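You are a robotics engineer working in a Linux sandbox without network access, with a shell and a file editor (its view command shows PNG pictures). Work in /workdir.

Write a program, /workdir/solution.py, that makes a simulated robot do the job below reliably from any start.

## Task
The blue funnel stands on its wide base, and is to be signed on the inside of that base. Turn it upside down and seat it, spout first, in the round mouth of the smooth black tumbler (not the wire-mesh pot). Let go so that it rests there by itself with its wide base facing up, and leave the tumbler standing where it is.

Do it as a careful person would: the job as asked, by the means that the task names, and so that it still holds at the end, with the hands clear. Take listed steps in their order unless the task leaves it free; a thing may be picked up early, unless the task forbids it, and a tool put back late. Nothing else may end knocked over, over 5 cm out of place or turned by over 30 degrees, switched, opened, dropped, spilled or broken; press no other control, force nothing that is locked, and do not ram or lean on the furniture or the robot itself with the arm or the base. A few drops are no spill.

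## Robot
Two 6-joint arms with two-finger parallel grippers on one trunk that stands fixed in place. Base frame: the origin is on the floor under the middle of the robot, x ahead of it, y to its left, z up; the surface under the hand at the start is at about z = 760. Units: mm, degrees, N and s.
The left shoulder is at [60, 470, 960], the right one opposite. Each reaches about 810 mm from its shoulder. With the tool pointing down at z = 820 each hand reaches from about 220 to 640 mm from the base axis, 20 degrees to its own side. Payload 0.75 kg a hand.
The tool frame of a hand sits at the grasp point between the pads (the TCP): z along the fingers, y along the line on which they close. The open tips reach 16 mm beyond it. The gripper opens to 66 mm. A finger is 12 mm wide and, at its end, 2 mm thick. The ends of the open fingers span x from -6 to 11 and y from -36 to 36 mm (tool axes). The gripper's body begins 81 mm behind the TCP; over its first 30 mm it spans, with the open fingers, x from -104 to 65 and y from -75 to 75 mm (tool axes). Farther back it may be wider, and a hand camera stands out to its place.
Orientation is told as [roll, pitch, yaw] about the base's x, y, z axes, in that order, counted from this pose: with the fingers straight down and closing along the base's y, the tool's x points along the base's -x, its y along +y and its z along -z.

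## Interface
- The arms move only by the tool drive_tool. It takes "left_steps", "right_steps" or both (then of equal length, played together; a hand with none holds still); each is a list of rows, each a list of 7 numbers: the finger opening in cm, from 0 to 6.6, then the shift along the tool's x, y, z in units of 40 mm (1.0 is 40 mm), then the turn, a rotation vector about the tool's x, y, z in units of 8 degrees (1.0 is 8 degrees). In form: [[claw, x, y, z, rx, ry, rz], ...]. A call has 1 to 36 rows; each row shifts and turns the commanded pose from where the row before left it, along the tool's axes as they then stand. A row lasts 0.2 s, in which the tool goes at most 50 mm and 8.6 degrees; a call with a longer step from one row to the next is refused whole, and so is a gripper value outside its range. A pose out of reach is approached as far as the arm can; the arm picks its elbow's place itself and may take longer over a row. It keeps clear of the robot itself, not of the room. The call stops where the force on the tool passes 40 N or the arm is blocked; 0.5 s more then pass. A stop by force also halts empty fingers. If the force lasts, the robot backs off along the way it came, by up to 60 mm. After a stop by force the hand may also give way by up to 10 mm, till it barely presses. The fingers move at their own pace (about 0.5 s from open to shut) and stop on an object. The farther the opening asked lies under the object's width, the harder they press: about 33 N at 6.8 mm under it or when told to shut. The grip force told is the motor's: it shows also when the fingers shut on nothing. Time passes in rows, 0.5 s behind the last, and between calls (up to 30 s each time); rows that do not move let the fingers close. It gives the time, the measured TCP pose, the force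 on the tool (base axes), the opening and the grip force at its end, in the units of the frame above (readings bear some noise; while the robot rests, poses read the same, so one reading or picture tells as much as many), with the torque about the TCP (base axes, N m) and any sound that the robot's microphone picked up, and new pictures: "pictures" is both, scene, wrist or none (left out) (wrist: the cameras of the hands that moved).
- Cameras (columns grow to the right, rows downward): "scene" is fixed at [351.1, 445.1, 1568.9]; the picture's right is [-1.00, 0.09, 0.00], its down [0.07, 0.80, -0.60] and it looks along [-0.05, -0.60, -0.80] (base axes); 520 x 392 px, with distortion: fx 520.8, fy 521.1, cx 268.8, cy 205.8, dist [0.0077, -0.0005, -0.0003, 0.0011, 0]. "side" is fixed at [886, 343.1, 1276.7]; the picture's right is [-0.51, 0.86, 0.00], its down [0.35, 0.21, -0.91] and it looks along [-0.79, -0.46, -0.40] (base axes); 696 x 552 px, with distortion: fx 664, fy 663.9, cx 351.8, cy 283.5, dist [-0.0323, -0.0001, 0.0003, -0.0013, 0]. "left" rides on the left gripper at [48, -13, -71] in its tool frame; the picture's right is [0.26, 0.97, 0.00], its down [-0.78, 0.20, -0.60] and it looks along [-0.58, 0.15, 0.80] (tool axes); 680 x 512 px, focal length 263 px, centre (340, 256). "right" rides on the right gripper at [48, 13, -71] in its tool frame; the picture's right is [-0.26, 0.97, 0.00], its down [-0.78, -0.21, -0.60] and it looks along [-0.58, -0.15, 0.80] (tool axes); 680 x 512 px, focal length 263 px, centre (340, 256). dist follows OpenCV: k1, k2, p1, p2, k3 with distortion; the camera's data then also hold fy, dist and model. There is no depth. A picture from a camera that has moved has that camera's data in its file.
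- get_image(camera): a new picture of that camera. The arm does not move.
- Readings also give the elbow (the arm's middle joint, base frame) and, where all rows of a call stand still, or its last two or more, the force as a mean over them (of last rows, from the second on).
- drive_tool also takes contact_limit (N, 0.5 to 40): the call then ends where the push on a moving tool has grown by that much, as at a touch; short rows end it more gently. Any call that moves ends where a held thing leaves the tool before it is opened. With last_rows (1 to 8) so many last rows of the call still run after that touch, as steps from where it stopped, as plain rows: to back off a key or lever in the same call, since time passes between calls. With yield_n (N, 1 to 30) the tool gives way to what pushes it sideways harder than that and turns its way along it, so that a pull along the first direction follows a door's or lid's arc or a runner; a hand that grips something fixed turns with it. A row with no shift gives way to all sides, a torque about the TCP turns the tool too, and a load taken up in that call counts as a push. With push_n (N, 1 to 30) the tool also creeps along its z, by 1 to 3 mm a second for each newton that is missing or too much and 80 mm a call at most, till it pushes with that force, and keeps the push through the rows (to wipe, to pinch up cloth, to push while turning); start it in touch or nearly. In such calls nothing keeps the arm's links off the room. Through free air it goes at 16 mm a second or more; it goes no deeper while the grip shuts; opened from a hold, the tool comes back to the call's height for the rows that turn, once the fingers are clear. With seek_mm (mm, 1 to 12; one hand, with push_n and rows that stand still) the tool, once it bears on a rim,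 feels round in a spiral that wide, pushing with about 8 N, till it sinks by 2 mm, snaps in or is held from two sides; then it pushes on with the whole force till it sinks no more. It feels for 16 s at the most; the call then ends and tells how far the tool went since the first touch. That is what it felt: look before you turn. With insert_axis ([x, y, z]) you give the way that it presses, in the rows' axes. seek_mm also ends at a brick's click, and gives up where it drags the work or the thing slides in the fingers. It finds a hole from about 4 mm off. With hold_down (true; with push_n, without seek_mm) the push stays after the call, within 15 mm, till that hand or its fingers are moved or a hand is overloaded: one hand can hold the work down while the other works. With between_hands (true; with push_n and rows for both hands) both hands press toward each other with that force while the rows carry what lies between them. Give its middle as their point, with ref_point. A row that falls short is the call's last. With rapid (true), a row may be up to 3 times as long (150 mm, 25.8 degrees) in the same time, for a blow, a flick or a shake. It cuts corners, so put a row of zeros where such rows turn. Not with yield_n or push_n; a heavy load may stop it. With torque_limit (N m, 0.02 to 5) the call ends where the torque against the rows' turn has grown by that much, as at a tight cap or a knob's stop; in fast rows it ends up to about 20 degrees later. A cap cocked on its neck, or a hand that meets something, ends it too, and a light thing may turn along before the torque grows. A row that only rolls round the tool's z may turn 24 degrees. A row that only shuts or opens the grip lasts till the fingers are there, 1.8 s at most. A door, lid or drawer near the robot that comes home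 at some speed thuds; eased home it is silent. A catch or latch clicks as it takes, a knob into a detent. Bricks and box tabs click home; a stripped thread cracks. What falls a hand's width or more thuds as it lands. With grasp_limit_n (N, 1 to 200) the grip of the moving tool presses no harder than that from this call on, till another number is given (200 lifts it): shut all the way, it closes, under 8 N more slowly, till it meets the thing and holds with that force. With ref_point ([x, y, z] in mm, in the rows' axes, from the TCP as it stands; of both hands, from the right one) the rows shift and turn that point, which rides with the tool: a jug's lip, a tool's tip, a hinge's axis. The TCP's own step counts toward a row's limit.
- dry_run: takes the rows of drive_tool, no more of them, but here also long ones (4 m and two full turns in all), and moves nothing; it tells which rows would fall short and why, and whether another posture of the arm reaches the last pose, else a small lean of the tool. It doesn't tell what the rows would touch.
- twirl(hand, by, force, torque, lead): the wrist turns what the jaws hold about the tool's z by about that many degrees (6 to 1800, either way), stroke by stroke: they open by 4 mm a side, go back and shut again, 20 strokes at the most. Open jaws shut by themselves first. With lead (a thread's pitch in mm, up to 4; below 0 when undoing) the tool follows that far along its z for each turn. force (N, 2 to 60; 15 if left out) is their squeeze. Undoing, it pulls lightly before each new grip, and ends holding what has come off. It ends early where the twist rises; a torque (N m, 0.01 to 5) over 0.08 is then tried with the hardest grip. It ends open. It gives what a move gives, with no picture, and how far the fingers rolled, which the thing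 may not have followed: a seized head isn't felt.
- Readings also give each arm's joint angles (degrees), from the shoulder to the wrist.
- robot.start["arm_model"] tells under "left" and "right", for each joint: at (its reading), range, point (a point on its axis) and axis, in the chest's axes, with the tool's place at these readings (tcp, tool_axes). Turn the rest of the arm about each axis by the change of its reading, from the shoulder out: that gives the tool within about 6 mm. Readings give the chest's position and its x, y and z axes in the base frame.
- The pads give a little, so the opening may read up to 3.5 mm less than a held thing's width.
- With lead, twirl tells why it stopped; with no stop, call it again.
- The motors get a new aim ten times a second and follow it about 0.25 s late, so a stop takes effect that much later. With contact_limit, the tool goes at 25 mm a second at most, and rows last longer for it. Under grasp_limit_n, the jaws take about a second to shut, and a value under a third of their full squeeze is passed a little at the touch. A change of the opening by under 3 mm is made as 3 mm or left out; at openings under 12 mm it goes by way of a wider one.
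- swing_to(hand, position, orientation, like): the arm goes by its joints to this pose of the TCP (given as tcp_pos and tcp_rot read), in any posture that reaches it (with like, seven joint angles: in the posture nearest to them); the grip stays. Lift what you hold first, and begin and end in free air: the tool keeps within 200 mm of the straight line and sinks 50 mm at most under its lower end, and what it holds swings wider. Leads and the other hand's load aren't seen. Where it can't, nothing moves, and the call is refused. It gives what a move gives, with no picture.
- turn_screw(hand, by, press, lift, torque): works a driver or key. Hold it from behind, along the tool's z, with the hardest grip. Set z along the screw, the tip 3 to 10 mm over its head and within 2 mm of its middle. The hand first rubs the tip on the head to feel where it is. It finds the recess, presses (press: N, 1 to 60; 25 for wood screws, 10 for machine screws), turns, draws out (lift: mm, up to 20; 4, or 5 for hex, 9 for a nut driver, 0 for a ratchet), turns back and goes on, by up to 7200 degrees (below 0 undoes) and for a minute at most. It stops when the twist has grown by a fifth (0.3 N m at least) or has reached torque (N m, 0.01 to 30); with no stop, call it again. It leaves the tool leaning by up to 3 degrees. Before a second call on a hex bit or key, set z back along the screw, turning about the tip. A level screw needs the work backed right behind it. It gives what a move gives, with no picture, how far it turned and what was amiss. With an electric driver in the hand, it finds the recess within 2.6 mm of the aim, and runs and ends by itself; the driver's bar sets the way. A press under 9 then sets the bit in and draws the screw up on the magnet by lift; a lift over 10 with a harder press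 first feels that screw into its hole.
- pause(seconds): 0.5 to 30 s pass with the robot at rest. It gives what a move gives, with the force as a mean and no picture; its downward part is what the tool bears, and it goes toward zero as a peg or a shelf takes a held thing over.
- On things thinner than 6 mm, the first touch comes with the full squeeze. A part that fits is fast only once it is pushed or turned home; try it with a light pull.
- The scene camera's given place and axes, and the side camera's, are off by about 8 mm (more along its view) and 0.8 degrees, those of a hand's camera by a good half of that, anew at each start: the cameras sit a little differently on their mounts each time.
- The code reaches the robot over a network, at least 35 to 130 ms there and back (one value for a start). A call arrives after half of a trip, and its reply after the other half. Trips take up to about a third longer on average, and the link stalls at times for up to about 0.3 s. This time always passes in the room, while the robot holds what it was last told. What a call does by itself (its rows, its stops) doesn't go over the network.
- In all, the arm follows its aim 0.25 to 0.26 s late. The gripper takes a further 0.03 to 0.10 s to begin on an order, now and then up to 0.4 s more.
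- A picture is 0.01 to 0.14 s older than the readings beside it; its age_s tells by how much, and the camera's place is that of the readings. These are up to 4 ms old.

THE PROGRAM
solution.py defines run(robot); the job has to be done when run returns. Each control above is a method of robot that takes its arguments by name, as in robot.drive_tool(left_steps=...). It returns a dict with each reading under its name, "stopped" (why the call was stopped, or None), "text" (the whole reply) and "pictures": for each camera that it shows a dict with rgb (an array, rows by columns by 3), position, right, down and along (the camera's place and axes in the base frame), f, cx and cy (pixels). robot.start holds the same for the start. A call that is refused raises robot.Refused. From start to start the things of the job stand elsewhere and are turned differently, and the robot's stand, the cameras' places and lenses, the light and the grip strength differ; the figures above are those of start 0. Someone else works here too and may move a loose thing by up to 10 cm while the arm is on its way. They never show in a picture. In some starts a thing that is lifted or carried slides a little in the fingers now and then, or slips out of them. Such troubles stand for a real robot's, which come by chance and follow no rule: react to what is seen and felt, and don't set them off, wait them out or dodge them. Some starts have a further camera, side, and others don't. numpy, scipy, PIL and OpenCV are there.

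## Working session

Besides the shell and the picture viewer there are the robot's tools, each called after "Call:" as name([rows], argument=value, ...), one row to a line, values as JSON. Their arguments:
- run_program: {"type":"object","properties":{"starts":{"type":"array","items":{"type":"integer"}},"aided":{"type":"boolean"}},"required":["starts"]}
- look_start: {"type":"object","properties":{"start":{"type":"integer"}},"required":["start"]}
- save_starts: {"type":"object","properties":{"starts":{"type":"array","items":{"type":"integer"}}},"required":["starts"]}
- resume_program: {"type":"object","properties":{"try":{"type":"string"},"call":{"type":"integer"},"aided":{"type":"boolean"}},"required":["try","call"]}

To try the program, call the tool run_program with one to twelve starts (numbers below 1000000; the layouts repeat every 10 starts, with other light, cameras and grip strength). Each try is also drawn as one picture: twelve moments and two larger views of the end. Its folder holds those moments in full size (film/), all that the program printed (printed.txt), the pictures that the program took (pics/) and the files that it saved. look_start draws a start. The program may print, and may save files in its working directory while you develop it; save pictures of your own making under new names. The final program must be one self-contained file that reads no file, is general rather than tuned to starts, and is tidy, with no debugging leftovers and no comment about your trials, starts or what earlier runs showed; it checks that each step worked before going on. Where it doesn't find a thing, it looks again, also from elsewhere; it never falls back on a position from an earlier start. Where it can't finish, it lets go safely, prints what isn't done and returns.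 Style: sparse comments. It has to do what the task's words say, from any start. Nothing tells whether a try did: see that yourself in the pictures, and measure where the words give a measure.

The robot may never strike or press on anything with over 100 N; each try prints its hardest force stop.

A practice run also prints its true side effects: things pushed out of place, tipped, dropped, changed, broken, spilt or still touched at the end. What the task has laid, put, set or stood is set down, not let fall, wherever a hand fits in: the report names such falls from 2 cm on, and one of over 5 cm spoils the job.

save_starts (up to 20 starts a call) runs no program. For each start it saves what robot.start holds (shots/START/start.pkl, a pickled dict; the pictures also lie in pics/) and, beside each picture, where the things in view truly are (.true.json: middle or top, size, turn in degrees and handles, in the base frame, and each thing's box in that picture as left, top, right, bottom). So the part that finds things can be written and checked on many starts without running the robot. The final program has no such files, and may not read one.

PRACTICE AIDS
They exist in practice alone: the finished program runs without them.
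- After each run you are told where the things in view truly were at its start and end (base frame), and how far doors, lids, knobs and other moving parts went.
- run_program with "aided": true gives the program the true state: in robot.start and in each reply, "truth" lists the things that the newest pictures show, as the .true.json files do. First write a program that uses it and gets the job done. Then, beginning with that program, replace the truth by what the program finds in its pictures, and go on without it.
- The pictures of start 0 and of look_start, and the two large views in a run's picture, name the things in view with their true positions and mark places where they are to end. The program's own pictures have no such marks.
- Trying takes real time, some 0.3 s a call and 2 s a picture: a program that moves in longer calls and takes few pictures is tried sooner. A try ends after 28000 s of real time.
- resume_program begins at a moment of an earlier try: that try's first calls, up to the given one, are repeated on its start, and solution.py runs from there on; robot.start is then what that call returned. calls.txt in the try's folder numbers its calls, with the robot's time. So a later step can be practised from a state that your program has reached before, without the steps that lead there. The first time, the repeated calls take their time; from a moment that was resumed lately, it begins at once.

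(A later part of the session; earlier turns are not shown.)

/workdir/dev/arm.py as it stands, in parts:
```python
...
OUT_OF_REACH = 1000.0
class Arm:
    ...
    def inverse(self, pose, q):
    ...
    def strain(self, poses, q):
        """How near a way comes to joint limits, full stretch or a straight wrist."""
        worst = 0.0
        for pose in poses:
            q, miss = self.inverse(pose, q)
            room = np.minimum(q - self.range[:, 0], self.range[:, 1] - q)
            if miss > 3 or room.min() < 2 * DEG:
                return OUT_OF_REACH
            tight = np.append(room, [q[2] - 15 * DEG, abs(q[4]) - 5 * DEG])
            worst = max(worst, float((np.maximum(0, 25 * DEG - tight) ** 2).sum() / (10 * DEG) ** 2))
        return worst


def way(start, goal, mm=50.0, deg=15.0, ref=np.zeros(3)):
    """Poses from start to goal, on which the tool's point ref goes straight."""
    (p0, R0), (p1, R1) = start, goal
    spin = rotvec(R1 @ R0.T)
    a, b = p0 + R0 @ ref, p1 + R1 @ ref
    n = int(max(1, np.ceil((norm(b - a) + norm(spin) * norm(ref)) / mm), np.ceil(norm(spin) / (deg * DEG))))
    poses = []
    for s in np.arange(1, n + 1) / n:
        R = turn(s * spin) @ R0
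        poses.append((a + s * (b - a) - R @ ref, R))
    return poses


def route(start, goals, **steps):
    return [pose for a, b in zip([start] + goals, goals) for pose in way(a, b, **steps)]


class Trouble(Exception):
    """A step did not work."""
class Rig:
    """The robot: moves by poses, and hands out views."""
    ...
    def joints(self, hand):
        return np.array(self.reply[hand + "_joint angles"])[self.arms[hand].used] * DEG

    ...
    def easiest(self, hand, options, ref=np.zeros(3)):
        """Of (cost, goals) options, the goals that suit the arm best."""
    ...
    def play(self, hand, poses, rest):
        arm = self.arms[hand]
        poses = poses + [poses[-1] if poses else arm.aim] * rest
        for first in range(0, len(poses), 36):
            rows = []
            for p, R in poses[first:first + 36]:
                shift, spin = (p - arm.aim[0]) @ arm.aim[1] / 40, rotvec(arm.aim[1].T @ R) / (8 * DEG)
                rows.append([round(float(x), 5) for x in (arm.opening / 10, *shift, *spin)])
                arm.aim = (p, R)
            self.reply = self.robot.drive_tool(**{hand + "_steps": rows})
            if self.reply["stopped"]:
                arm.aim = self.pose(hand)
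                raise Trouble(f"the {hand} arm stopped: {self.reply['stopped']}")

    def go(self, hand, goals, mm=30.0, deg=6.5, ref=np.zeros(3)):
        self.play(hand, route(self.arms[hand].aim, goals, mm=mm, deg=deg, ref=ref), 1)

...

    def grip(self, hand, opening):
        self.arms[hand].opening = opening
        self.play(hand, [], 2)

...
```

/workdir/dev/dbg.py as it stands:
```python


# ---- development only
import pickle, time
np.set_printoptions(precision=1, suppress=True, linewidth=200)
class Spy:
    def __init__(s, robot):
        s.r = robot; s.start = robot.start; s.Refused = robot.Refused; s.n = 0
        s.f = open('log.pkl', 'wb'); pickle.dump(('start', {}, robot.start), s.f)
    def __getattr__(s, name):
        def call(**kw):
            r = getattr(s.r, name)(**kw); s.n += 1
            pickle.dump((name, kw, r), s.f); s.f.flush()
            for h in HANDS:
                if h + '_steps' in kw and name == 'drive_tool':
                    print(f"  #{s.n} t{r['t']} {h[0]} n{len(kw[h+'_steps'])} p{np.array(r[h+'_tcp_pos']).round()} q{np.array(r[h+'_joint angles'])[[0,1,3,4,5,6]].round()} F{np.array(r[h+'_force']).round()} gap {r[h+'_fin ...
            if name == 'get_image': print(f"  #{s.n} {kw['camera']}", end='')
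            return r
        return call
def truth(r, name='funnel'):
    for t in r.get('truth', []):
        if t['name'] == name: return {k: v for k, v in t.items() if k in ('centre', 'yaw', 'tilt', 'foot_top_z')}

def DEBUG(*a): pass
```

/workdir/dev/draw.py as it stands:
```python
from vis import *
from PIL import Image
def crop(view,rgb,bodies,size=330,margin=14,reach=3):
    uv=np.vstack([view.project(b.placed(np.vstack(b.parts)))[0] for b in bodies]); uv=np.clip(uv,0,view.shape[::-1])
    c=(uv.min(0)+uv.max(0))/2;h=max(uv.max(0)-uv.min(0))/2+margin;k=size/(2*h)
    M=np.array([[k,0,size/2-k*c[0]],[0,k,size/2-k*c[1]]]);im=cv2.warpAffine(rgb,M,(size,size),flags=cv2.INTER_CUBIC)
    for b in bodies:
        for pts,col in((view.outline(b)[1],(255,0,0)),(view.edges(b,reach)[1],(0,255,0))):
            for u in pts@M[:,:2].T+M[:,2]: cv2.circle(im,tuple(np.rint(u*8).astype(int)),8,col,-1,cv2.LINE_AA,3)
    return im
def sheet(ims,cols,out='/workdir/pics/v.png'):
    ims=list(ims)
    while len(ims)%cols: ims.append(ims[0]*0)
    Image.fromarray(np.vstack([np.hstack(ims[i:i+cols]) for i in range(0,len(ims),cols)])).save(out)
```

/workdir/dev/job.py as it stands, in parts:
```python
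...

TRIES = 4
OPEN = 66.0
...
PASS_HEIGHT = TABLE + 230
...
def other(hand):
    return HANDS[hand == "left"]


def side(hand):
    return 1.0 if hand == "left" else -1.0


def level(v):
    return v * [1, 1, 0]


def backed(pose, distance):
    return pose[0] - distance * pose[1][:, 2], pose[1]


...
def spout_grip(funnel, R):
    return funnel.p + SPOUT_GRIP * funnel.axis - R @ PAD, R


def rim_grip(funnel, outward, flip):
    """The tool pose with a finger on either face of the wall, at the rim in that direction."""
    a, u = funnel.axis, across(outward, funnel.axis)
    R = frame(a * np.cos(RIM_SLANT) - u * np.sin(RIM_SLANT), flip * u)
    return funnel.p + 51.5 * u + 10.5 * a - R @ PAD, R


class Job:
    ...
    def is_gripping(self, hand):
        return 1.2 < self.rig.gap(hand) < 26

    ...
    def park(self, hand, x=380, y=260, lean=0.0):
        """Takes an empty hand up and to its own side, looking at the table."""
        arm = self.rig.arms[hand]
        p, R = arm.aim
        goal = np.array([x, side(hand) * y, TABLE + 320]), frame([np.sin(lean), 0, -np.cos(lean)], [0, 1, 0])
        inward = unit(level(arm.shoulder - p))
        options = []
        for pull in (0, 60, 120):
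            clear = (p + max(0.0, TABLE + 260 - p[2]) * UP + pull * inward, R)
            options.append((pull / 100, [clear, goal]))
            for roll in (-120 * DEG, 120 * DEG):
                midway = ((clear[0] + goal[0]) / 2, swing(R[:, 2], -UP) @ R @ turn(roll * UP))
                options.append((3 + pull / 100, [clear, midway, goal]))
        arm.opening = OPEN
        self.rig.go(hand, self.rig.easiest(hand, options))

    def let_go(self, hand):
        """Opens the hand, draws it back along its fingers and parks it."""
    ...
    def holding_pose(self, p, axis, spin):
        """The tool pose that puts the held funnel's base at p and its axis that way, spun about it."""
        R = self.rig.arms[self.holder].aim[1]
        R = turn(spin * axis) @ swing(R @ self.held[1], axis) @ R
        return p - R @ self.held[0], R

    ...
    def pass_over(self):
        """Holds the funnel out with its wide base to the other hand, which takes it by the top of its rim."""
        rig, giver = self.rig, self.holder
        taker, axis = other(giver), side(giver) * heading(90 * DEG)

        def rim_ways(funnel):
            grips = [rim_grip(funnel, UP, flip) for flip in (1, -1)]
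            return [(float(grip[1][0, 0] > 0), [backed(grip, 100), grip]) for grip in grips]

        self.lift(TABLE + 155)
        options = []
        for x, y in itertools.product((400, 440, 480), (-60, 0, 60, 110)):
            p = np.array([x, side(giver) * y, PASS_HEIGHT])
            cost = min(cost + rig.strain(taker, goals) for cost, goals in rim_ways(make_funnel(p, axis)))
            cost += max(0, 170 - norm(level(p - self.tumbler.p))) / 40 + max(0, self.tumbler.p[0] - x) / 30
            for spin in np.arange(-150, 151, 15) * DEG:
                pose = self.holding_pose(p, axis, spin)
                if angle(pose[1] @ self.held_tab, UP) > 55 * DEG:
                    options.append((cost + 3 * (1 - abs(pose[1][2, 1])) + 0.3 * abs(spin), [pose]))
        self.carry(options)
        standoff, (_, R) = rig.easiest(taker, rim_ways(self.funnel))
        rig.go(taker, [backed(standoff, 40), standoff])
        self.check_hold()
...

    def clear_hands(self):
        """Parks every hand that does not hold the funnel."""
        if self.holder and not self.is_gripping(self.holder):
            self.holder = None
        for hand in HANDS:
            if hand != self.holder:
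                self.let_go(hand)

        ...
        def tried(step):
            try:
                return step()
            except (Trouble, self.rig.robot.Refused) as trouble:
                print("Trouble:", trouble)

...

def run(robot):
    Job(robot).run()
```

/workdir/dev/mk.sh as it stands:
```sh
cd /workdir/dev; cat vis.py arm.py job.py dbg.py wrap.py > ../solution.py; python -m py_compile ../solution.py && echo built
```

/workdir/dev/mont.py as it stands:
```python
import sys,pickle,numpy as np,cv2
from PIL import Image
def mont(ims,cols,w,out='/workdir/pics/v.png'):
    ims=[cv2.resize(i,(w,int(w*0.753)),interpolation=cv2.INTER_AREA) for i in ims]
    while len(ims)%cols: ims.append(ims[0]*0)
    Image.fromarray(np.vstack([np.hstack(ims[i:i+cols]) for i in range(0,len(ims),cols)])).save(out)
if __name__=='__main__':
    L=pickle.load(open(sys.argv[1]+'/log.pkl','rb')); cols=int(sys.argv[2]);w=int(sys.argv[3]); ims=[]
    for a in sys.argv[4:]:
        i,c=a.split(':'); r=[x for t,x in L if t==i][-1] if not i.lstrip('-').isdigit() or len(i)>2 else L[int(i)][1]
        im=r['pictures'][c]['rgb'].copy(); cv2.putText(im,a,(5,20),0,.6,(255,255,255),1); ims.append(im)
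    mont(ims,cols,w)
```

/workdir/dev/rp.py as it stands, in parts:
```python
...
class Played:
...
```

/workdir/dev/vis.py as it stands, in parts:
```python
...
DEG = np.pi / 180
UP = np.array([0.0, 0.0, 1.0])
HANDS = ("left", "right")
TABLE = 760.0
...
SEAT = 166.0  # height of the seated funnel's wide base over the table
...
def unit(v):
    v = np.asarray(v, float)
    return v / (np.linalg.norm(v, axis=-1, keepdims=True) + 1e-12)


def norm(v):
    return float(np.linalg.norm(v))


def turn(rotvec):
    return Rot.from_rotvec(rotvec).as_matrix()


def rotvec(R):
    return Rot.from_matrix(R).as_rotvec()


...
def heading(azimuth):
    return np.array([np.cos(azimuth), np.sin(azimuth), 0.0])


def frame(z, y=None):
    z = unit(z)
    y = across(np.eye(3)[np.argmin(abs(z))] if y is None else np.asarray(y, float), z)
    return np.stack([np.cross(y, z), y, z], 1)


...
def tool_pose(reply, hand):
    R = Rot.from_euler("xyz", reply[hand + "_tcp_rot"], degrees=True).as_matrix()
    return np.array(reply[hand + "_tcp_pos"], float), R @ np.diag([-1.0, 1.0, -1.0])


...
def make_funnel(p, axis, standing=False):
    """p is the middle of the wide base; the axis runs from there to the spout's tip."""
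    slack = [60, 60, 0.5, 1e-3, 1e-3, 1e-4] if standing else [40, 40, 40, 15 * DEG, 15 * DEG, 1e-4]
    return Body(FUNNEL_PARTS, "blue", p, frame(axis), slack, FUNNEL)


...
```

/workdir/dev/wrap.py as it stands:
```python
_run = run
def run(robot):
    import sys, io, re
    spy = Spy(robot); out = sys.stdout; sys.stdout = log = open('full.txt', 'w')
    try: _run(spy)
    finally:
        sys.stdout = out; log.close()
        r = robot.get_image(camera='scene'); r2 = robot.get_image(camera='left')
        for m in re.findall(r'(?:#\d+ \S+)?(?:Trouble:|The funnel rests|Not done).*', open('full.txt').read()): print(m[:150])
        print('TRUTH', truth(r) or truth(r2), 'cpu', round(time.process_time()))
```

Call:
run_program(starts=[0,1,3,4,5,6], aided=true)

```text
start 0: the program ran to its end; ended at 89 s after 75 calls; force stops 0; side effects: none; picture: runs/009_start0/film.png
truly, at the start (base frame, mm): funnel middle [421.0, 122.0, 822.0], turned -78.0 degrees; black tumbler middle [430.0, -50.0, 823.0], turned 90.0 degrees
truly, at the end (base frame, mm): funnel middle [422.0, -53.0, 863.0], turned -162.0 degrees; black tumbler middle [430.0, -50.0, 823.0], turned 90.0 degrees; stapler arm middle [585.0, -279.0, 801.0], turned to -0.0 degrees (shut 0.0, open 9.0); spare slat middle [555.0, 270.0, 762.0], turned 91.0 degrees; stapler middle [585.0, -280.0, 776.0], turned 98.0 degrees; glue nozzle cap middle [675.0, -430.0, 896.0], turned -110.0 degrees; scrap board middle [615.0, 270.0, 766.0], turned 88.0 degrees; pencil middle [390.0, 510.0, 764.0], turned 110.0 degrees; binder clip handle middle [662.0, -189.0, 779.0], turned to -0.0 degrees (shut 0.0, open 42.0); binder clip middle [664.0, -189.0, 767.0], turned 110.0 degrees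; marker pen middle [461.0, 545.0, 769.0], turned -76.0 degrees; white glue bottle middle [675.0, -430.0, 823.0], turned -110.0 degrees; bamboo skewer middle [674.0, 259.0, 761.0], turned 90.0 degrees; binder clip handle middle [705.0, -218.0, 779.0], turned to -0.0 degrees (shut 0.0, open 42.0); eraser middle [690.0, -330.0, 766.0], turned 120.0 degrees; bamboo skewer middle [689.0, 241.0, 761.0], turned 89.0 degrees
truly, parts that move: stapler arm turns from 0 (shut) to 9 (open) degrees: -0 at the start, -0 to -0 on the way, -0 at the end; binder clip handle turns from 0 (shut) to 42 (open) degrees: -0 at the start, -0 to -0 on the way, -0 at the end; binder clip handle turns from 0 (shut) to 42 (open) degrees: -0 at the start, -0 to -0 on the way, -0 at the end; binder clip handle turns from 0 (shut) to 42 (open) degrees: -0 at the start, -0 to -0 on the way, -0 at the end; left glasses arm turns from 0 (shut) to 72 (open) degrees: 0 at the start, 0 to 0 on the way, 0 at the end
The funnel rests in the tumbler.
TRUTH {'centre': [422.0, -53.0, 863.0], 'yaw': -162.0, 'tilt': 178, 'foot_top_z': [798.0, 928.0]} cpu 12

start 1: the program ran to its end; ended at 87 s after 77 calls; force stops 0; side effects: none; picture: runs/009_start1/film.png
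truly, at the start (base frame, mm): funnel middle [471.0, 205.0, 822.0], turned -75.0 degrees; black tumbler middle [480.0, -100.0, 823.0], turned 90.0 degrees; pencil middle [440.0, 460.0, 764.0], turned 110.0 degrees; spare slat middle [605.0, 220.0, 762.0], turned 91.0 degrees; marker pen middle [511.0, 495.0, 769.0], turned -76.0 degrees; scrap board middle [665.0, 220.0, 766.0], turned 88.0 degrees
truly, at the end (base frame, mm): funnel middle [469.0, -103.0, 863.0], turned -165.0 degrees; black tumbler middle [480.0, -100.0, 823.0], turned 90.0 degrees; pencil middle [440.0, 460.0, 764.0], turned 110.0 degrees; stapler arm middle [635.0, -329.0, 801.0], turned to -0.0 degrees (shut 0.0, open 9.0); spare slat middle [605.0, 220.0, 762.0], turned 91.0 degrees; stapler middle [635.0, -330.0, 776.0], turned 98.0 degrees; marker pen middle [511.0, 495.0, 769.0], turned -76.0 degrees; scrap board middle [665.0, 220.0, 766.0], turned 88.0 degrees; marker cap middle [499.0, 544.0, 769.0], turned -76.0 degrees; binder clip handle middle [712.0, -239.0, 779.0], turned to -0.0 degrees (shut 0.0, open 42.0)
truly, parts that move: stapler arm turns from 0 (shut) to 9 (open) degrees: -0 at the start, -0 to -0 on the way, -0 at the end; binder clip handle turns from 0 (shut) to 42 (open) degrees: -0 at the start, -0 to -0 on the way, -0 at the end; left glasses arm turns from 0 (shut) to 72 (open) degrees: 0 at the start, 0 to 0 on the way, 0 at the end
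The funnel rests in the tumbler.
TRUTH {'centre': [469.0, -103.0, 863.0], 'yaw': -165.0, 'tilt': 179, 'foot_top_z': [799.0, 928.0]} cpu 9

start 3: the program ran to its end; ended at 81 s after 75 calls; force stops 0; side effects: none; picture: runs/009_start3/film.png
truly, at the start (base frame, mm): funnel middle [402.0, 79.0, 822.0], turned 13.0 degrees; black tumbler middle [480.0, -100.0, 823.0], turned 90.0 degrees
truly, at the end (base frame, mm): funnel middle [479.0, -90.0, 863.0], turned 97.0 degrees; black tumbler middle [480.0, -100.0, 823.0], turned 90.0 degrees; pencil middle [440.0, 460.0, 764.0], turned 110.0 degrees; stapler arm middle [635.0, -328.0, 801.0], turned to -0.0 degrees (shut 0.0, open 9.0); spare slat middle [605.0, 220.0, 762.0], turned 91.0 degrees; stapler middle [635.0, -330.0, 776.0], turned 98.0 degrees; marker pen middle [511.0, 495.0, 769.0], turned -76.0 degrees; scrap board middle [665.0, 220.0, 766.0], turned 88.0 degrees; marker cap middle [499.0, 544.0, 769.0], turned -76.0 degrees
truly, parts that move: stapler arm turns from 0 (shut) to 9 (open) degrees: -0 at the start, -0 to -0 on the way, -0 at the end; binder clip handle turns from 0 (shut) to 42 (open) degrees: -0 at the start, -0 to -0 on the way, -0 at the end; left glasses arm turns from 0 (shut) to 72 (open) degrees: 0 at the start, 0 to 0 on the way, 0 at the end
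The funnel rests in the tumbler.
TRUTH {'centre': [479.0, -90.0, 863.0], 'yaw': 97.0, 'tilt': 180, 'foot_top_z': [800.0, 926.0]} cpu 9

start 4: the program ran to its end; ended at 83 s after 77 calls; force stops 0; side effects: none; picture: runs/009_start4/film.png
truly, at the start (base frame, mm): funnel middle [366.0, 76.0, 822.0], turned -165.0 degrees; black tumbler middle [430.0, -250.0, 823.0], turned 90.0 degrees; pencil middle [390.0, 310.0, 764.0], turned 110.0 degrees; spare slat middle [555.0, 70.0, 762.0], turned 91.0 degrees; marker pen middle [461.0, 345.0, 769.0], turned -76.0 degrees
truly, at the end (base frame, mm): funnel middle [419.0, -248.0, 864.0], turned 175.0 degrees; black tumbler middle [430.0, -250.0, 823.0], turned 90.0 degrees; pencil middle [390.0, 310.0, 764.0], turned 110.0 degrees; marker pen middle [461.0, 345.0, 769.0], turned -76.0 degrees; marker cap middle [449.0, 394.0, 769.0], turned -76.0 degrees; stapler arm middle [585.0, -479.0, 801.0], turned to -0.0 degrees (shut 0.0, open 9.0); stapler middle [585.0, -480.0, 776.0], turned 98.0 degrees; sanding block middle [580.0, 330.0, 775.0], turned 105.0 degrees; binder clip handle middle [662.0, -389.0, 779.0], turned to -0.0 degrees (shut 0.0, open 42.0); binder clip middle [664.0, -389.0, 767.0], turned 110.0 degrees; spare slat middle [555.0, 70.0, 762.0], turned 91.0 degrees; binder clip handle middle [705.0, -418.0, 779.0], turned to -0.0 degrees (shut 0.0, open 42.0)
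truly, parts that move: stapler arm turns from 0 (shut) to 9 (open) degrees: -0 at the start, -0 to -0 on the way, -0 at the end; binder clip handle turns from 0 (shut) to 42 (open) degrees: -0 at the start, -0 to -0 on the way, -0 at the end; binder clip handle turns from 0 (shut) to 42 (open) degrees: -0 at the start, -0 to -0 on the way, -0 at the end; binder clip handle turns from 0 (shut) to 42 (open) degrees: -0 at the start, -0 to -0 on the way, -0 at the end; left glasses arm turns from 0 (shut) to 72 (open) degrees: 0 at the start, 0 to 0 on the way, 0 at the end
The funnel rests in the tumbler.
TRUTH {'centre': [419.0, -248.0, 864.0], 'yaw': 175.0, 'tilt': 179, 'foot_top_z': [799.0, 928.0]} cpu 9

start 5: the program ran to its end; ended at 71 s after 65 calls; force stops 0; side effects: funnel is still touched; picture: runs/009_start5/film.png
truly, at the start (base frame, mm): funnel middle [520.0, 189.0, 822.0], turned 71.0 degrees; black tumbler middle [530.0, -50.0, 823.0], turned 90.0 degrees
truly, at the end (base frame, mm): funnel middle [407.0, 123.0, 975.0], turned -163.0 degrees; black tumbler middle [530.0, -50.0, 823.0], turned 90.0 degrees; spare slat middle [655.0, 270.0, 762.0], turned 91.0 degrees; pencil middle [490.0, 510.0, 764.0], turned 110.0 degrees; scrap board middle [715.0, 270.0, 766.0], turned 88.0 degrees
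truly, parts that move: stapler arm turns from 0 (shut) to 9 (open) degrees: -0 at the start, -0 to -0 on the way, -0 at the end; binder clip handle turns from 0 (shut) to 42 (open) degrees: -0 at the start, -0 to -0 on the way, -0 at the end
Trouble: the right hand does not line up with the funnel
Trouble: out of the right arm's reach
#40 leftTrouble: out of the left arm's reach
Trouble: out of the right arm's reach
#60 rightTrouble: out of the right arm's reach
#62 rightTrouble: out of the right arm's reach
Trouble: out of the right arm's reach
Not done: the funnel is not seated in the tumbler.
TRUTH {'centre': [407.0, 123.0, 975.0], 'yaw': -164.0, 'tilt': 93, 'foot_top_z': [894.0, 1056.0]} cpu 9

start 6: the program ran to its end; ended at 89 s after 84 calls; force stops 0; side effects: none; picture: runs/009_start6/film.png
truly, at the start (base frame, mm): funnel middle [329.0, 170.0, 822.0], turned -122.0 degrees; black tumbler middle [430.0, 0.0, 823.0], turned 90.0 degrees; spare slat middle [555.0, 320.0, 762.0], turned 91.0 degrees; scrap board middle [615.0, 320.0, 766.0], turned 88.0 degrees; pencil middle [390.0, 560.0, 764.0], turned 110.0 degrees; stapler arm middle [585.0, -229.0, 801.0], turned to -0.0 degrees (shut 0.0, open 9.0)
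truly, at the end (base frame, mm): funnel middle [424.0, 6.0, 863.0], turned 128.0 degrees; black tumbler middle [430.0, 0.0, 823.0], turned 90.0 degrees; stapler arm middle [585.0, -229.0, 801.0], turned to -0.0 degrees (shut 0.0, open 9.0); glue nozzle cap middle [675.0, -380.0, 896.0], turned -110.0 degrees; stapler middle [585.0, -230.0, 776.0], turned 98.0 degrees; spare slat middle [555.0, 320.0, 762.0], turned 91.0 degrees; scrap board middle [615.0, 320.0, 766.0], turned 88.0 degrees; white glue bottle middle [675.0, -380.0, 823.0], turned -110.0 degrees; bone folder middle [555.0, -465.0, 763.0], turned 96.0 degrees; binder clip handle middle [662.0, -139.0, 779.0], turned to -0.0 degrees (shut 0.0, open 42.0); pencil middle [390.0, 560.0, 764.0], turned 110.0 degrees; eraser middle [690.0, -280.0, 766.0], turned 120.0 degrees; bamboo skewer middle [674.0, 309.0, 761.0], turned 90.0 degrees; bamboo skewer middle [689.0, 291.0, 761.0], turned 89.0 degrees; binder clip handle middle [705.0, -168.0, 779.0], turned to -0.0 degrees (shut 0.0, open 42.0)
truly, parts that move: stapler arm turns from 0 (shut) to 9 (open) degrees: -0 at the start, -0 to -0 on the way, -0 at the end; binder clip handle turns from 0 (shut) to 42 (open) degrees: -0 at the start, -0 to -0 on the way, -0 at the end; binder clip handle turns from 0 (shut) to 42 (open) degrees: -0 at the start, -0 to -0 on the way, -0 at the end; binder clip handle turns from 0 (shut) to 42 (open) degrees: -0 at the start, -0 to -0 on the way, -0 at the end; left glasses arm turns from 0 (shut) to 72 (open) degrees: 0 at the start, 0 to 0 on the way, 0 at the end
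The funnel rests in the tumbler.
TRUTH {'centre': [424.0, 6.0, 863.0], 'yaw': 128.0, 'tilt': 178, 'foot_top_z': [798.0, 928.0]} cpu 10
```

```bash
cd /workdir/dev; cat > lg.py <<'E'
import sys,pickle,glob,numpy as np,cv2
from mont import mont
def folder(run):
    a,_,b=str(run).partition('/'); return glob.glob(f'/workdir/runs/{int(a):03d}_start{b or "*"}')[0]
def load(run):
    f=open(folder(run)+'/log.pkl','rb'); L=[]
    while True:
        try: L.append(pickle.load(f))
        except EOFError: return L
if __name__=='__main__':
    L=load(sys.argv[1]); ims=[]
    for a in sys.argv[4:]:
        i,_,c=a.partition(':'); P=L[int(i)][2]['pictures']; im=P[c or list(P)[0]]['rgb'].copy(); cv2.putText(im,a,(5,22),0,.7,(255,255,255),2); ims.append(im)
    mont(ims,int(sys.argv[2]),int(sys.argv[3]))
E
cut -c1-200 ../runs/009_start5/full.txt; du -sh ../runs; df -h /workdir | tail -1
```

```text
  #1 scene  #2 right  #3 left  #4 side    found [517.1 164.9 760. ] [-0. -0.  1.] tab [0.5 0.9 0. ] tumbler [529.1 -55.8 760. ]
  #5 t7.0 r n9 p[ 383. -258. 1072.] q[33.  6. 80.  0. 95. 33.] F[12. 10.  4.] gap 65.9/0.1  
  #6 t9.5 l n9 p[517. 161. 967.] q[34. 45. 38.  0. 97.  0.] F[-28.  18.  -9.] gap 65.9/0.3  
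  #7 left  #8 left    miss [  6.8  19.4 109.3] [-2.3  0.2 -0.1]
  #9 t11.1 l n3 p[524. 180. 955.] q[33. 44. 41. -2. 96. -1.] F[ 22. -15.   6.] gap 65.9/0.1  
  #10 t13.1 l n7 p[523. 182. 904.] q[33. 44. 52. -2. 86. -1.] F[ 19. -13.   4.] gap 65.9/0.1  
  #11 left    miss [ 3.  -2.4 46.6] [-0.7 -1.6  0.1]
  #12 t14.6 l n3 p[520. 184. 876.] q[33. 43. 58. -2. 79. -0.] F[ 25. -16.  -1.] gap 65.9/0.0  
  #13 left    miss [-1.5 -2.9 18.7] [ 0.1 -0.4 -0. ]
  #14 t16.1 l n3 p[520. 179. 868.] q[33. 43. 60. -2. 76.  0.] F[16. -9.  2.] gap 65.9/0.1  
  #15 left    miss [ 1.   1.2 10.8] [-0.1  0.9  0.5]
  #16 t17.5 l n3 p[519. 179. 866.] q[33. 43. 61. -2. 75. -0.] F[-16.  10.  -0.] gap 65.9/0.2  
  #17 left    miss [0.4 1.2 8.8] [-0.1  0.8  0.1]
  #18 t19.8 l n7 p[521. 180. 861.] q[33. 44. 60. -3. 75. -0.] F[ 4. -3.  6.] gap 65.9/0.1  
  #19 left    miss [1.6 0.4 3.5] [0.2 0.5 0.3]
  #20 t21.5 l n2 p[520. 180. 858.] q[33. 44. 60. -3. 75. -0.] F[-2.  1.  4.] gap 16.7/31.2  
  #21 left  #22 t23.9 l n8 p[ 520.  180. 1008.] q[ 33.  45.  30.  -3. 105.  -2.] F[-22.  15. -12.] gap 16.7/30.7  
  #23 left  #24 t28.5 l n17 p[486. 157. 996.] q[ 15.  32.  97. 100.  79. -47.] F[ 4. -0.  5.] gap 16.7/30.8  
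  #25 left  #26 t31.8 r n12 p[ 488.  -13. 1106.] q[34. 36. 46. 49. 69. 27.] F[-20. -15.  -7.] gap 65.9/0.2  
  #27 left  #28 right    miss [-10.7  -4.7 128.6] [ 7.6  2.  -1.2]
  #29 t34.3 r n9 p[ 495.   34. 1049.] q[38. 56. 16. 41. 78. 39.] F[10.  6.  1.] gap 65.9/0.1  
  #30 right    miss [  6.9 -13.4  75.1] [ 4.1  0.3 -1.2]
  #31 t35.9 r n7 p[ 487.   47. 1042.] q[40. 56. 15. 38. 77. 39.] F[-8. -7.  0.] gap 65.9/0.0  
  #32 right    miss [-6.6 15.1 40.6] [-0.7  0.3 -0.3]
  #33 t37.0 r n6 p[ 487.   48. 1038.] q[40. 57. 14. 38. 77. 40.] F[-9. -6.  0.] gap 65.9/0.1  
  #34 right    miss [-5.4 16.7 36.3] [-1.   0.1 -0.4]
  #35 t38.1 r n6 p[ 486.   49. 1040.] q[40. 57. 14. 38. 77. 40.] F[-7. -6.  0.] gap 65.9/0.1  
  #36 right    miss [-6.  16.4 33.6] [-1.1  0.   0.1]
  #37 t39.2 r n5 p[ 487.   51. 1042.] q[40. 57. 13. 38. 77. 40.] F[-6. -5.  1.] gap 65.9/0.0  
  #38 right    miss [-6.7 20.3 28. ] [-1.9  0.3  1. ]
Trouble: the right hand does not line up with the funnel
  #39 t41.3 r n6 p[ 488.    1. 1059.] q[36. 43. 36. 41. 74. 32.] F[26. 22.  6.] gap 65.9/0.0  
Trouble: out of the right arm's reach
  #40 leftTrouble: out of the left arm's reach
  #41 t43.5 r n6 p[ 488.  -53. 1108.] q[32. 35. 42. 42. 79. 30.] F[24. 16.  8.] gap 65.9/0.0  
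Trouble: out of the right arm's reach
  #42 left  #43 t45.5 l n5 p[406. 156. 982.] q[ 18.  23. 117. 104.  79. -56.] F[14. -4. -9.] gap 16.7/31.3  
  #44 left  #45 t48.2 r n9 p[ 384. -155. 1155.] q[24. -2. 92. 56. 68. 14.] F[ 3. -1.  6.] gap 65.9/0.1  
  #46 left  #47 right    miss [-38.1  19.6 279.6] [ 9.4  4.9 -3.4]
  #48 t50.3 r n4 p[ 422. -143. 1170.] q[25. 12. 67. 46. 82. 23.] F[-14.  -8. -10.] gap 65.9/0.1  
  #49 t55.7 r n24 p[ 415.   39. 1028.] q[44. 33. 60. 43. 59. 27.] F[-14. -16.  -3.] gap 65.9/0.0  
  #50 right    miss [ 3.6 15.  42.5] [-1.9 -0.2 -1.1]
  #51 t57.4 r n4 p[ 410.   66. 1026.] q[46. 37. 56. 43. 57. 27.] F[-15. -16.  -3.] gap 65.9/0.1  
  #52 right    miss [ 1.5  3.8 19. ] [ 0.  -0.7 -0.6]
  #53 t58.8 r n3 p[ 408.   83. 1018.] q[48. 39. 53. 42. 56. 29.] F[-14. -17.  -3.] gap 65.9/0.2  
  #54 right    miss [-1.5  1.  -0.8] [-0.6  0.4  0.9]
  #55 t60.4 r n2 p[ 408.   84. 1018.] q[48. 39. 53. 42. 56. 29.] F[-4. -7.  2.] gap 4.1/30.7  
  #56 right  #57 t61.9 l n2 p[405. 156. 984.] q[ 18.  23. 117. 104.  78. -56.] F[ 4. -2. -6.] gap 65.9/0.1  
  #58 t63.7 l n6 p[405. 224. 982.] q[  8.  22. 121.  96.  86. -57.] F[14. -4. -8.] gap 65.9/0.1  
  #59 t67.8 l n17 p[ 379.  263. 1082.] q[33.  4. 81.  1. 94. 33.] F[-12.   9. -10.] gap 65.9/0.1  
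  #60 rightTrouble: out of the right arm's reach
  #61 t69.2 l n3 p[ 379.  262. 1082.] q[33.  4. 81.  1. 94. 33.] F[-11.   8.  -9.] gap 65.9/0.1  
  #62 rightTrouble: out of the right arm's reach
  #63 t70.7 l n3 p[ 379.  262. 1082.] q[33.  4. 81.  1. 94. 33.] F[-11.   8.  -8.] gap 65.9/0.0  
Trouble: out of the right arm's reach
Not done: the funnel is not seated in the tumbler.
1.2G	../runs
/dev/vda        252G  2.7G   79G   4% /
```

View /workdir/runs/009_start5/film.png

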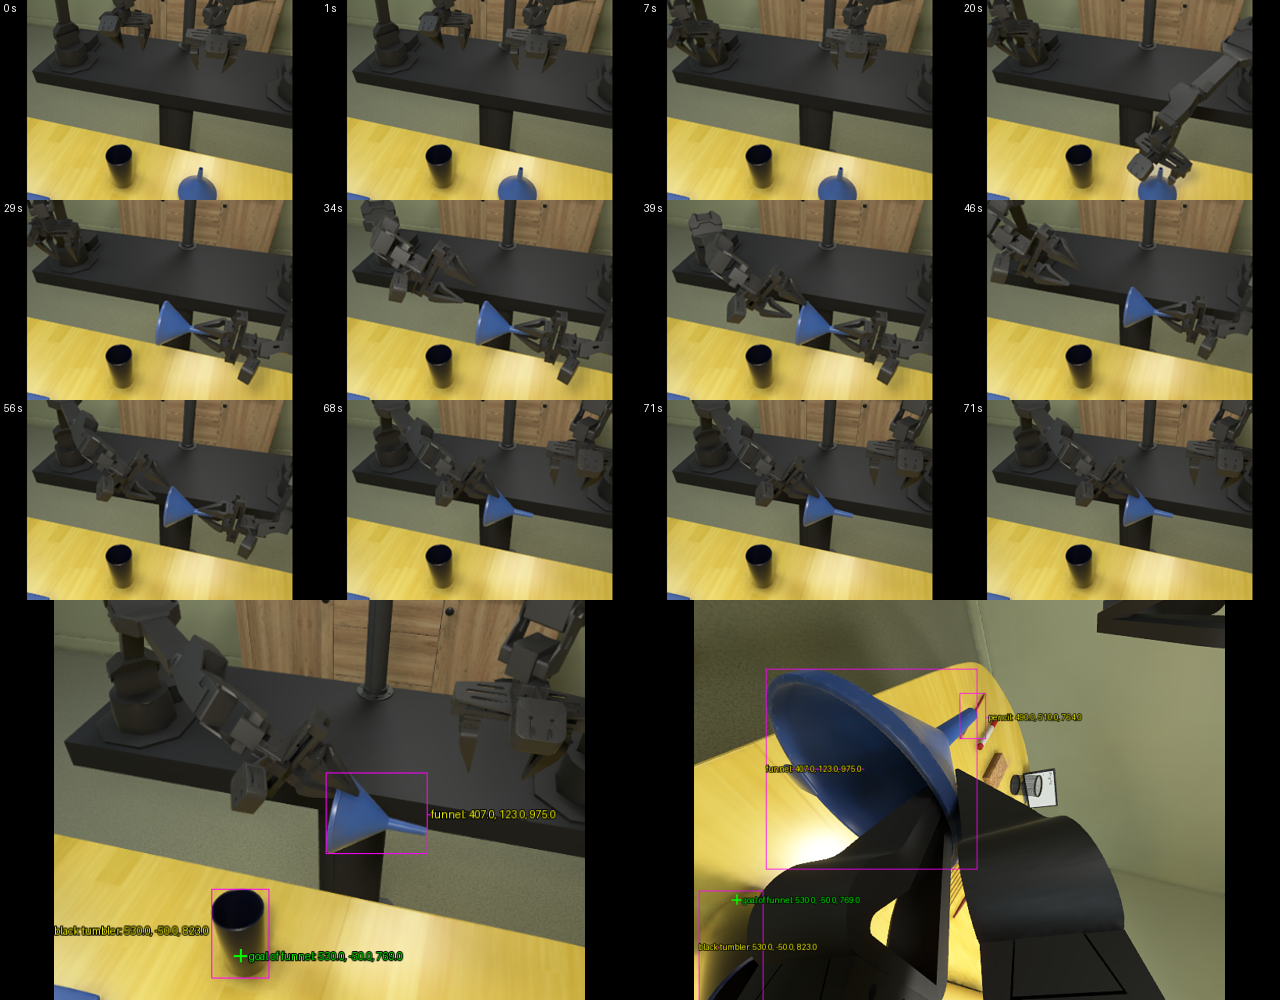

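```bash
cd /workdir/dev; python - <<'E'
from rp import *
L=load('9/5')
for i in (26,29,31,33,39):
    r=L[i][2]; print(i,[l for l in r['text'].split('\n') if not l.startswith(('left_','right_','chest','t:'))], [k for k in r if not k.startswith(('left_','right_','chest'))])
# command versus reading in ordinary moves
for run in ('9/0','9/1','9/3','9/4','9/6','9/5'):
    L=load(run); aim={h:tool_pose(L[0][2],h) for h in HANDS}; D=[]
    for n,k,r in L[1:]:
        for h in HANDS:
            if h+'_steps' in k:
                p,R=aim[h]
                for row in k[h+'_steps']: p=p+R@np.array(row[1:4])*40; R=R@turn(np.array(row[4:])*8*DEG)
                aim[h]=(p,R); q,Q=tool_pose(r,h); D.append((norm(q-p),norm(rotvec(R.T@Q))/DEG))
    print(run,np.array(D).T.round())
robot=Played('9/5'); rig=Rig(robot)
for az in (90,75,60):
  for x in (400,440,480):
    row=[]
    for y in (-40,10,60,110):
        f=make_funnel([x,y,PASS_HEIGHT],heading(az*DEG)); g=[g for g in (rim_grip(f,UP,s) for s in (1,-1)) if g[1][0,0]<0][0]
        A=rig.arms['right']; q=rig.joints('right')
        for pose in route(A.aim,[backed(g,100),g]): q,m=A.inverse(pose,q)
        B=rig.arms['left']; q2=rig.joints('left')
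        for pose in route(B.aim,[spout_grip(f,frame(-f.axis,UP))]): q2,m2=B.inverse(pose,q2)
        row.append(f"{(q[2:5]/DEG).round()}{(q2[1:5]/DEG).round()}")
    print(az,x,*row)
print(A.range.T/DEG)
E
```

```text
26 ["right joints allow a turn about the tool's z of: [140.0, -200.0]"] ['stopped', 'text', 't', "right joints allow a turn about the tool's z of", 'truth', 'pictures']
29 ['right hand out of reach, approached as far as the arm can: row 7 (row 7: the arm is stretched; short by 7.0 mm and 1.0 degrees)', "right joints allow a turn about the tool's z of: [130.0, -210.0]"] ['stopped', 'text', 't', 'right hand out of reach, approached as far as the arm can', "right joints allow a turn about the tool's z of", 'truth', 'pictures']
31 ['right hand out of reach, approached as far as the arm can: row 4 (row 4: the arm is stretched; short by 9.0 mm and 1.0 degrees)', "right joints allow a turn about the tool's z of: [130.0, -210.0]"] ['stopped', 'text', 't', 'right hand out of reach, approached as far as the arm can', "right joints allow a turn about the tool's z of", 'truth', 'pictures']
33 ['right hand out of reach, approached as far as the arm can: row 1 (row 1: the arm is stretched; short by 7.0 mm and 0.0 degrees)', "right joints allow a turn about the tool's z of: [130.0, -210.0]"] ['stopped', 'text', 't', 'right hand out of reach, approached as far as the arm can', "right joints allow a turn about the tool's z of", 'truth', 'pictures']
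39 ["right joints allow a turn about the tool's z of: [140.0, -200.0]"] ['stopped', 'text', 't', "right joints allow a turn about the tool's z of", 'truth', 'pictures']
9/0 [[ 7.  4.  7.  6.  6.  5. 17.  4.  4.  4.  4.  3.  4.  3.  2.  3.  7. 13.  7. 11.  8.  7.  7.  8.  7. 15.  7.  2.  6.  6.  2.]
 [ 1.  0.  1.  1.  1.  1.  2.  0.  0.  0.  0.  0.  0.  1.  1.  1.  0.  2.  1.  2.  1.  1.  1.  1.  1.  2.  1.  1.  1.  0.  0.]]
9/1 [[ 8.  6.  7. 10.  7.  6. 17.  7.  4.  5.  5.  5.  2.  3.  4.  8.  6.  2. 12.  8.  9.  4.  8.  8. 10.  9. 10.  3.  7.  3. 10.  4.]
 [ 1.  0.  1.  1.  1.  1.  2.  1.  1.  0.  0.  0.  0.  0.  0.  1.  1.  0.  2.  0.  1.  0.  1.  1.  1.  1.  1.  1.  1.  1.  1.  1.]]
9/3 [[ 7.  5.  5.  8.  7.  7. 17.  5.  4.  3.  3.  2.  2.  3. 11.  4. 22. 13.  5. 13.  7.  6.  7.  7.  5. 10.  1. 11.  1.  7.  3.]
 [ 1.  0.  0.  1.  1.  1.  2.  1.  0.  0.  0.  1.  1.  1.  2.  1.  2.  2.  1.  2.  1.  1.  1.  1.  1.  1.  0.  2.  0.  1.  1.]]
9/4 [[ 5.  6.  5.  8.  7.  7.  7. 18.  4.  7.  3.  4.  4.  3.  3.  2. 13.  3. 12. 12. 40.  5.  2.  5.  3.  3.  3. 40. 39. 47. 39. 41. 47.]
 [ 0.  0.  1.  1.  1.  1.  1.  2.  0.  0.  1.  0.  0.  0.  0.  0.  2.  1.  1.  1.  8.  1.  1.  1.  1.  1.  1.  1.  1.  7.  1.  7.  7.]]
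9/6 [[ 6.  3.  9.  7.  2.  7.  7.  7. 18.  5.  6.  8.  9.  7.  8.  2. 16.  9. 19. 16.  8. 14.  6.  2.  5.  9.  6. 10. 10.  8. 14.  6.  2.  6.  3.  4.]
 [ 1.  0.  2.  1.  0.  1.  1.  1.  2.  1.  0.  1.  1.  1.  1.  0.  2.  1.  2.  2.  1.  2.  1.  0.  1.  1.  1.  1.  1.  1.  1.  1.  1.  1.  1.  1.]]
9/5 [[  9.   3.  12.   8.  17.   6.   3.   7.   4.   3.   7.   5.  15.  50.  87. 125. 161. 148. 150.   8. 161. 163. 159. 158. 158. 157.   6.   7.   3.   3.   3.]
 [  1.   0.   1.   1.   2.   1.   1.   1.   1.   1.   1.   0.   2.   5.   4.   4.   3.   3.   3.   2.   3.   3.   3.   3.   2.   3.   1.   2.   1.   1.   1.]]
90 400 [89. 63. 49.][ 26. 108. 114.  68.] [79. 59. 47.][ 23. 114. 110.  73.] [67. 54. 46.][ 21. 119. 105.  78.] [50. 47. 48.][ 19. 122.  98.  83.]
90 440 [79. 61. 54.][ 31. 100. 110.  68.] [69. 57. 52.][ 28. 105. 107.  73.] [55. 52. 52.][ 26. 110. 102.  78.] [32. 44. 56.][ 24. 113.  97.  83.]
90 480 [68. 58. 58.][ 36.  90. 107.  68.] [56. 55. 57.][ 33.  96. 104.  73.] [37. 49. 59.][ 31. 100. 100.  78.] [21. 43. 59.][ 30. 103.  96.  84.]
75 400 [96. 61. 32.][37. 89. 98. 79.] [87. 54. 30.][33. 95. 95. 84.] [75. 45. 30.][ 31. 100.  91.  89.] [60. 34. 32.][ 29. 103.  87.  94.]
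75 440 [88. 59. 36.][43. 78. 96. 80.] [78. 52. 34.][39. 84. 93. 85.] [66. 44. 35.][37. 89. 90. 90.] [48. 34. 38.][35. 92. 87. 95.]
75 480 [79. 57. 41.][50. 64. 94. 81.] [68. 50. 39.][46. 71. 92. 86.] [54. 42. 41.][43. 77. 90. 91.] [28. 32. 48.][41. 80. 87. 96.]
60 400 [100.  42.  16.][51. 62. 89. 92.] [90. 25. 16.][46. 70. 87. 97.] [79. 11. 19.][ 43.  77.  84. 101.] [64.  2. 24.][ 41.  81.  80. 105.]
60 440 [93. 45. 20.][ 91. -20.  91.  94.] [83. 31. 20.][54. 54. 87. 98.] [71. 18. 23.][ 51.  62.  85. 103.] [54.  8. 29.][ 48.  67.  82. 107.]
60 480 [85. 45. 24.][ 46.  28.  31. 128.] [74. 33. 24.][ 68.  27.  89. 100.] [61. 21. 28.][ 61.  41.  87. 105.] [41. 12. 35.][ 58.  48.  85. 109.]
[[-175. -104.    2. -175. -105. -175.]
 [ 175.   70.  178.  175.  126.  175.]]
```

```bash
cd /workdir/dev; python - <<'E'
from rp import *
for run in ('9/0','9/1','9/3','9/4','9/6'):
    L=load(run)
    for i,(n,k,r) in enumerate(L):
        t=[l for l in r.get('text','').split('\n') if not l.startswith(('left_','right_','chest','t:')) and 'allow a turn' not in l]
        if n=='drive_tool' and t: print(run,i,t)
E
grep -n "" ../runs/009_start4/full.txt | sed -n '17,45p' | cut -c1-170
```

```text
9/4 42 ['left hand out of reach, approached as far as the arm can: row 12 (row 12: the arm would meet the other arm; short by 7.0 mm and 1.0 degrees)']
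9/4 65 ['right hand out of reach, approached as far as the arm can: row 3 (row 3: the arm would meet the other arm; short by 4.0 mm and 0.0 degrees)']
17:  #25 t27.6 r n3 p[ 462. -132. 1090.] q[23. 20. 73. 55. 76.  7.] F[-18.  -6.  -6.] gap 66.0/0.0  
18:  #26 t29.8 r n8 p[ 456.  -79. 1054.] q[29. 24. 73. 55. 68.  7.] F[-7. -5.  1.] gap 66.0/0.1  
19:  #27 right    miss [-1.4  3.7 46.6] [-0.7  0.3  0. ]
20:  #28 t31.4 r n4 p[ 454.  -58. 1042.] q[31. 27. 72. 56. 66.  7.] F[-15. -11.  -2.] gap 66.0/0.0  
21:  #29 right    miss [-0.5  3.  21.4] [ 0.  -0.6 -0.6]
22:  #30 t33.1 r n4 p[ 453.  -38. 1032.] q[33. 29. 70. 56. 64.  7.] F[-13.  -9.  -2.] gap 66.0/0.1  
23:  #31 right    miss [-1.2  0.8 -0.8] [0.  0.7 1.1]
24:  #32 t34.9 r n2 p[ 452.  -37. 1032.] q[33. 29. 70. 56. 64.  7.] F[-13. -11.  -1.] gap 3.7/31.3  
25:  #33 right  #34 t36.5 l n2 p[441.  37. 993.] q[ 31.  33.  96. 111.  66. -82.] F[-5.  4.  2.] gap 66.0/0.0  
26:  #35 t38.3 l n6 p[442. 104. 975.] q[ 24.  31. 104. 107.  74. -85.] F[14. -8. -7.] gap 66.0/0.1  
27:  #36 t42.6 l n18 p[ 378.  262. 1081.] q[33.  4. 81.  1. 94. 33.] F[-12.   9.  -9.] gap 66.0/0.1  
28:  #37 right  #38 t44.5 r n5 p[ 456.  -35. 1080.] q[33. 29. 60. 52. 70. 17.] F[-8. -3. -7.] gap 3.7/31.0  
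29:  #39 right  #40 t48.6 r n16 p[ 414. -206. 1022.] q[ 48.  24.  69. -27. 100.  23.] F[15. 15.  2.] gap 3.7/31.2  
30:  #41 right  #42 t51.8 l n14 p[ 368.  -65. 1073.] q[60. 32. 48. -0. 66.  4.] F[-11.  21.  -8.] gap 66.0/0.0  
31:    reckon [  3.5   2.1 107.8] axis [ -0.3  -1.2 -57.3]
32:  #43 right  #44 scene  #45 left  #46 side    met [('right', 0, 479, 547), ('right', 1, 265, 273), ('scene', 0, 148, 155), ('scene', 1, 154, 164), ('left', 0, 167, 198
33:    seat [-7.6 -1.6 99.6] axis [ -1.1   3.  -57.2] held [  0.9 -48.3  15.6] [ 2.2 49.5 86.9] tumbler [ 435.  -253.7  760. ]
34:  #47 t55.2 r n7 p[ 419. -206.  995.] q[ 49.  25.  73. -30.  96.  27.] F[0. 1. 6.] gap 3.7/31.4  
35:    reckon [-2.8 -1.8 73.1] axis [  1.1   1.5 -57.3]
36:  #48 right  #49 scene  #50 left  #51 side    met [('right', 0, 477, 550), ('right', 1, 208, 273), ('scene', 0, 128, 148), ('scene', 1, 153, 158), ('left', 0, 177, 180
37:    seat [-0.5 -4.8 72.3] axis [  0.5   2.5 -57.2] held [  1.  -48.2  15.3] [ 2.3 49.7 86.7] tumbler [ 431.1 -250.9  760. ]
38:  #52 t58.0 r n4 p[ 419. -202.  975.] q[ 50.  28.  73. -31.  96.  28.] F[-10. -13.  -2.] gap 3.7/30.5  
39:    reckon [-0.  -1.8 53.8] axis [ -0.1   0.  -57.3]
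40:  #53 right  #54 scene  #55 left  #56 side    met [('right', 0, 508, 558), ('right', 1, 172, 203), ('scene', 0, 119, 151), ('scene', 1, 133, 139), ('left', 1, 209, 209
41:    seat [-2.1 -3.8 53.8] axis [  0.5   1.2 -57.3] held [  1.  -48.2  15.4] [ 2.3 49.6 86.8] tumbler [ 433.5 -249.4  760. ]
42:  #57 t61.0 r n5 p[ 421. -198.  951.] q[ 50.  31.  73. -31.  94.  29.] F[-2. -5.  3.] gap 3.7/30.7  
43:    reckon [-0.1  0.3 29.7] axis [  0.    0.1 -57.3]
44:  #58 right  #59 scene  #60 left  #61 side    met [('right', 0, 512, 549), ('scene', 0, 112, 128), ('scene', 1, 109, 114), ('left', 1, 159, 163), ('side', 0, 144, 175)
45:    seat [-0.5  6.8 29.8] axis [ -0.2  -1.7 -57.3] held [  1.  -48.3  15.6] [ 2.3 49.4 86.9] tumbler [ 435.4 -251.2  760. ]
```

```bash
cd /workdir/dev; python - <<'E'
s=open('arm.py').read()
a=s.index("        worst = 0.0\n"); b=s.index("def way(")
s=s[:a]+'''        worst = miss = 0.0
        for pose in poses:
            q, miss = self.inverse(pose, q)
            room = np.minimum(q - self.range[:, 0], self.range[:, 1] - q) / DEG
            if miss > 15 or room.min() < 0:
                return OUT_OF_REACH
            tight = np.append((25 - room) / 10, [(70 - q[2] / DEG) / 18, (30 - abs(q[4]) / DEG) / 10])
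            worst = max(worst, float((np.maximum(0, tight) ** 2).sum()))
        return worst if miss < 3 else OUT_OF_REACH


'''+s[b:]
s=s.replace('''            if self.reply["stopped"]:
                arm.aim = self.pose(hand)
                raise Trouble(f"the {hand} arm stopped: {self.reply['stopped']}")
''','''            if self.reply["stopped"] or "out of reach" in self.reply["text"]:
                arm.aim = self.pose(hand)
                break
        if self.reply["stopped"]:
            raise Trouble(f"the {hand} arm stopped: {self.reply['stopped']}")
''')
s=s.replace('''    def grip(self, hand, opening):''','''    def swing_to(self, hand, pose):
        rot = Rot.from_matrix(pose[1] @ TOOL_DOWN).as_euler("xyz", degrees=True)
        self.reply = self.robot.swing_to(hand=hand, position=pose[0].tolist(), orientation=rot.tolist())
        self.arms[hand].aim = self.pose(hand)

    def grip(self, hand, opening):''')
open('arm.py','w').write(s)
s=open('vis.py').read()
s=s.replace("R @ np.diag([-1.0, 1.0, -1.0])","R @ TOOL_DOWN").replace('HANDS = (','TOOL_DOWN = np.diag([-1.0, 1.0, -1.0])\nHANDS = (')
open('vis.py','w').write(s)
s=open('job.py').read()
s=s.replace('''        self.rig.go(hand, self.rig.easiest(hand, options))

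    def let_go''','''        try:
            goals = self.rig.easiest(hand, options)
        except Trouble:
            self.rig.go(hand, [options[0][1][0]])
            self.rig.swing_to(hand, goal)
        else:
            self.rig.go(hand, goals)

    def let_go''')
s=s.replace('''        taker, axis = other(giver), side(giver) * heading(90 * DEG)
''','''        taker = other(giver)
''')
s=s.replace('''        for x, y in itertools.product((400, 440, 480), (-60, 0, 60, 110)):
            p = np.array([x, side(giver) * y, PASS_HEIGHT])
''','''        for x, y, azimuth in itertools.product((400, 440, 480), (-60, -10, 40, 90), (90, 78)):
            p, axis = np.array([x, side(giver) * y, PASS_HEIGHT]), heading(side(giver) * azimuth * DEG)
''')
s=s.replace("max(0, self.tumbler.p[0] - x) / 30","max(0, self.tumbler.p[0] - x) / 50")
s=s.replace('''        options = []
        for spin in np.arange(-180, 180, 15) * DEG:
            over, seated = (self.holding_pose(q, -UP, spin) for q in (p, self.tumbler.p + SEAT * UP))
            options.append((0.3 * abs(spin), [over, seated]))
''','''        to_watcher = unit(level(self.rig.arms[other(self.holder)].shoulder - p))
        options = []
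        for spin in np.arange(-180, 180, 15) * DEG:
            over, seated = (self.holding_pose(q, -UP, spin) for q in (p, self.tumbler.p + SEAT * UP))
            in_the_way = max(0.0, unit(level(over[0] - p)) @ to_watcher + 0.2)
            options.append((0.3 * abs(spin) + 6 * in_the_way, [over, seated]))
''')
a=s.index("    def clear_hands"); b=s.index("def run(robot)")
s=s[:a]+'''    def tried(self, step, *args):
        try:
            return step(*args)
        except (Trouble, self.rig.robot.Refused) as trouble:
            print("Trouble:", trouble)

    def clear_hands(self):
        """Parks every hand that does not hold the funnel."""
        if self.holder and not self.is_gripping(self.holder):
            self.holder = None
        for hand in HANDS:
            if hand != self.holder:
                self.tried(self.let_go, hand)

    def run(self):
        self.tried(self.calibrate)
        for count in range(1, TRIES + 1):
            if self.tried(self.attempt):
                return print("The funnel rests in the tumbler.")
            self.clear_hands()
            if self.holder and count % 4 == 0:
                self.tried(self.set_down)
        print("Not done: the funnel is not seated in the tumbler.")


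'''+s[b:]
s=s.replace("TRIES = 4","TRIES = 8")
open('job.py','w').write(s)
s=open('dbg.py').read()
s=s.replace("r['stopped'] or '', r.get('sound', ''))","r['stopped'] or '', [l for l in r['text'].split('\\n') if not l.startswith(('left_','right_','chest','t:')) and 'allow a turn' not in l] or '')")
open('dbg.py','w').write(s)
s=open('wrap.py').read()
s=s.replace("(?:Trouble:|The funnel rests|Not done).*","(?:Trouble:|The funnel rests|Not done|\\[\\'(?!.*allow)[a-z ]{12}).*")
open('wrap.py','w').write(s)
E
sh mk.sh
```

```text
built
```

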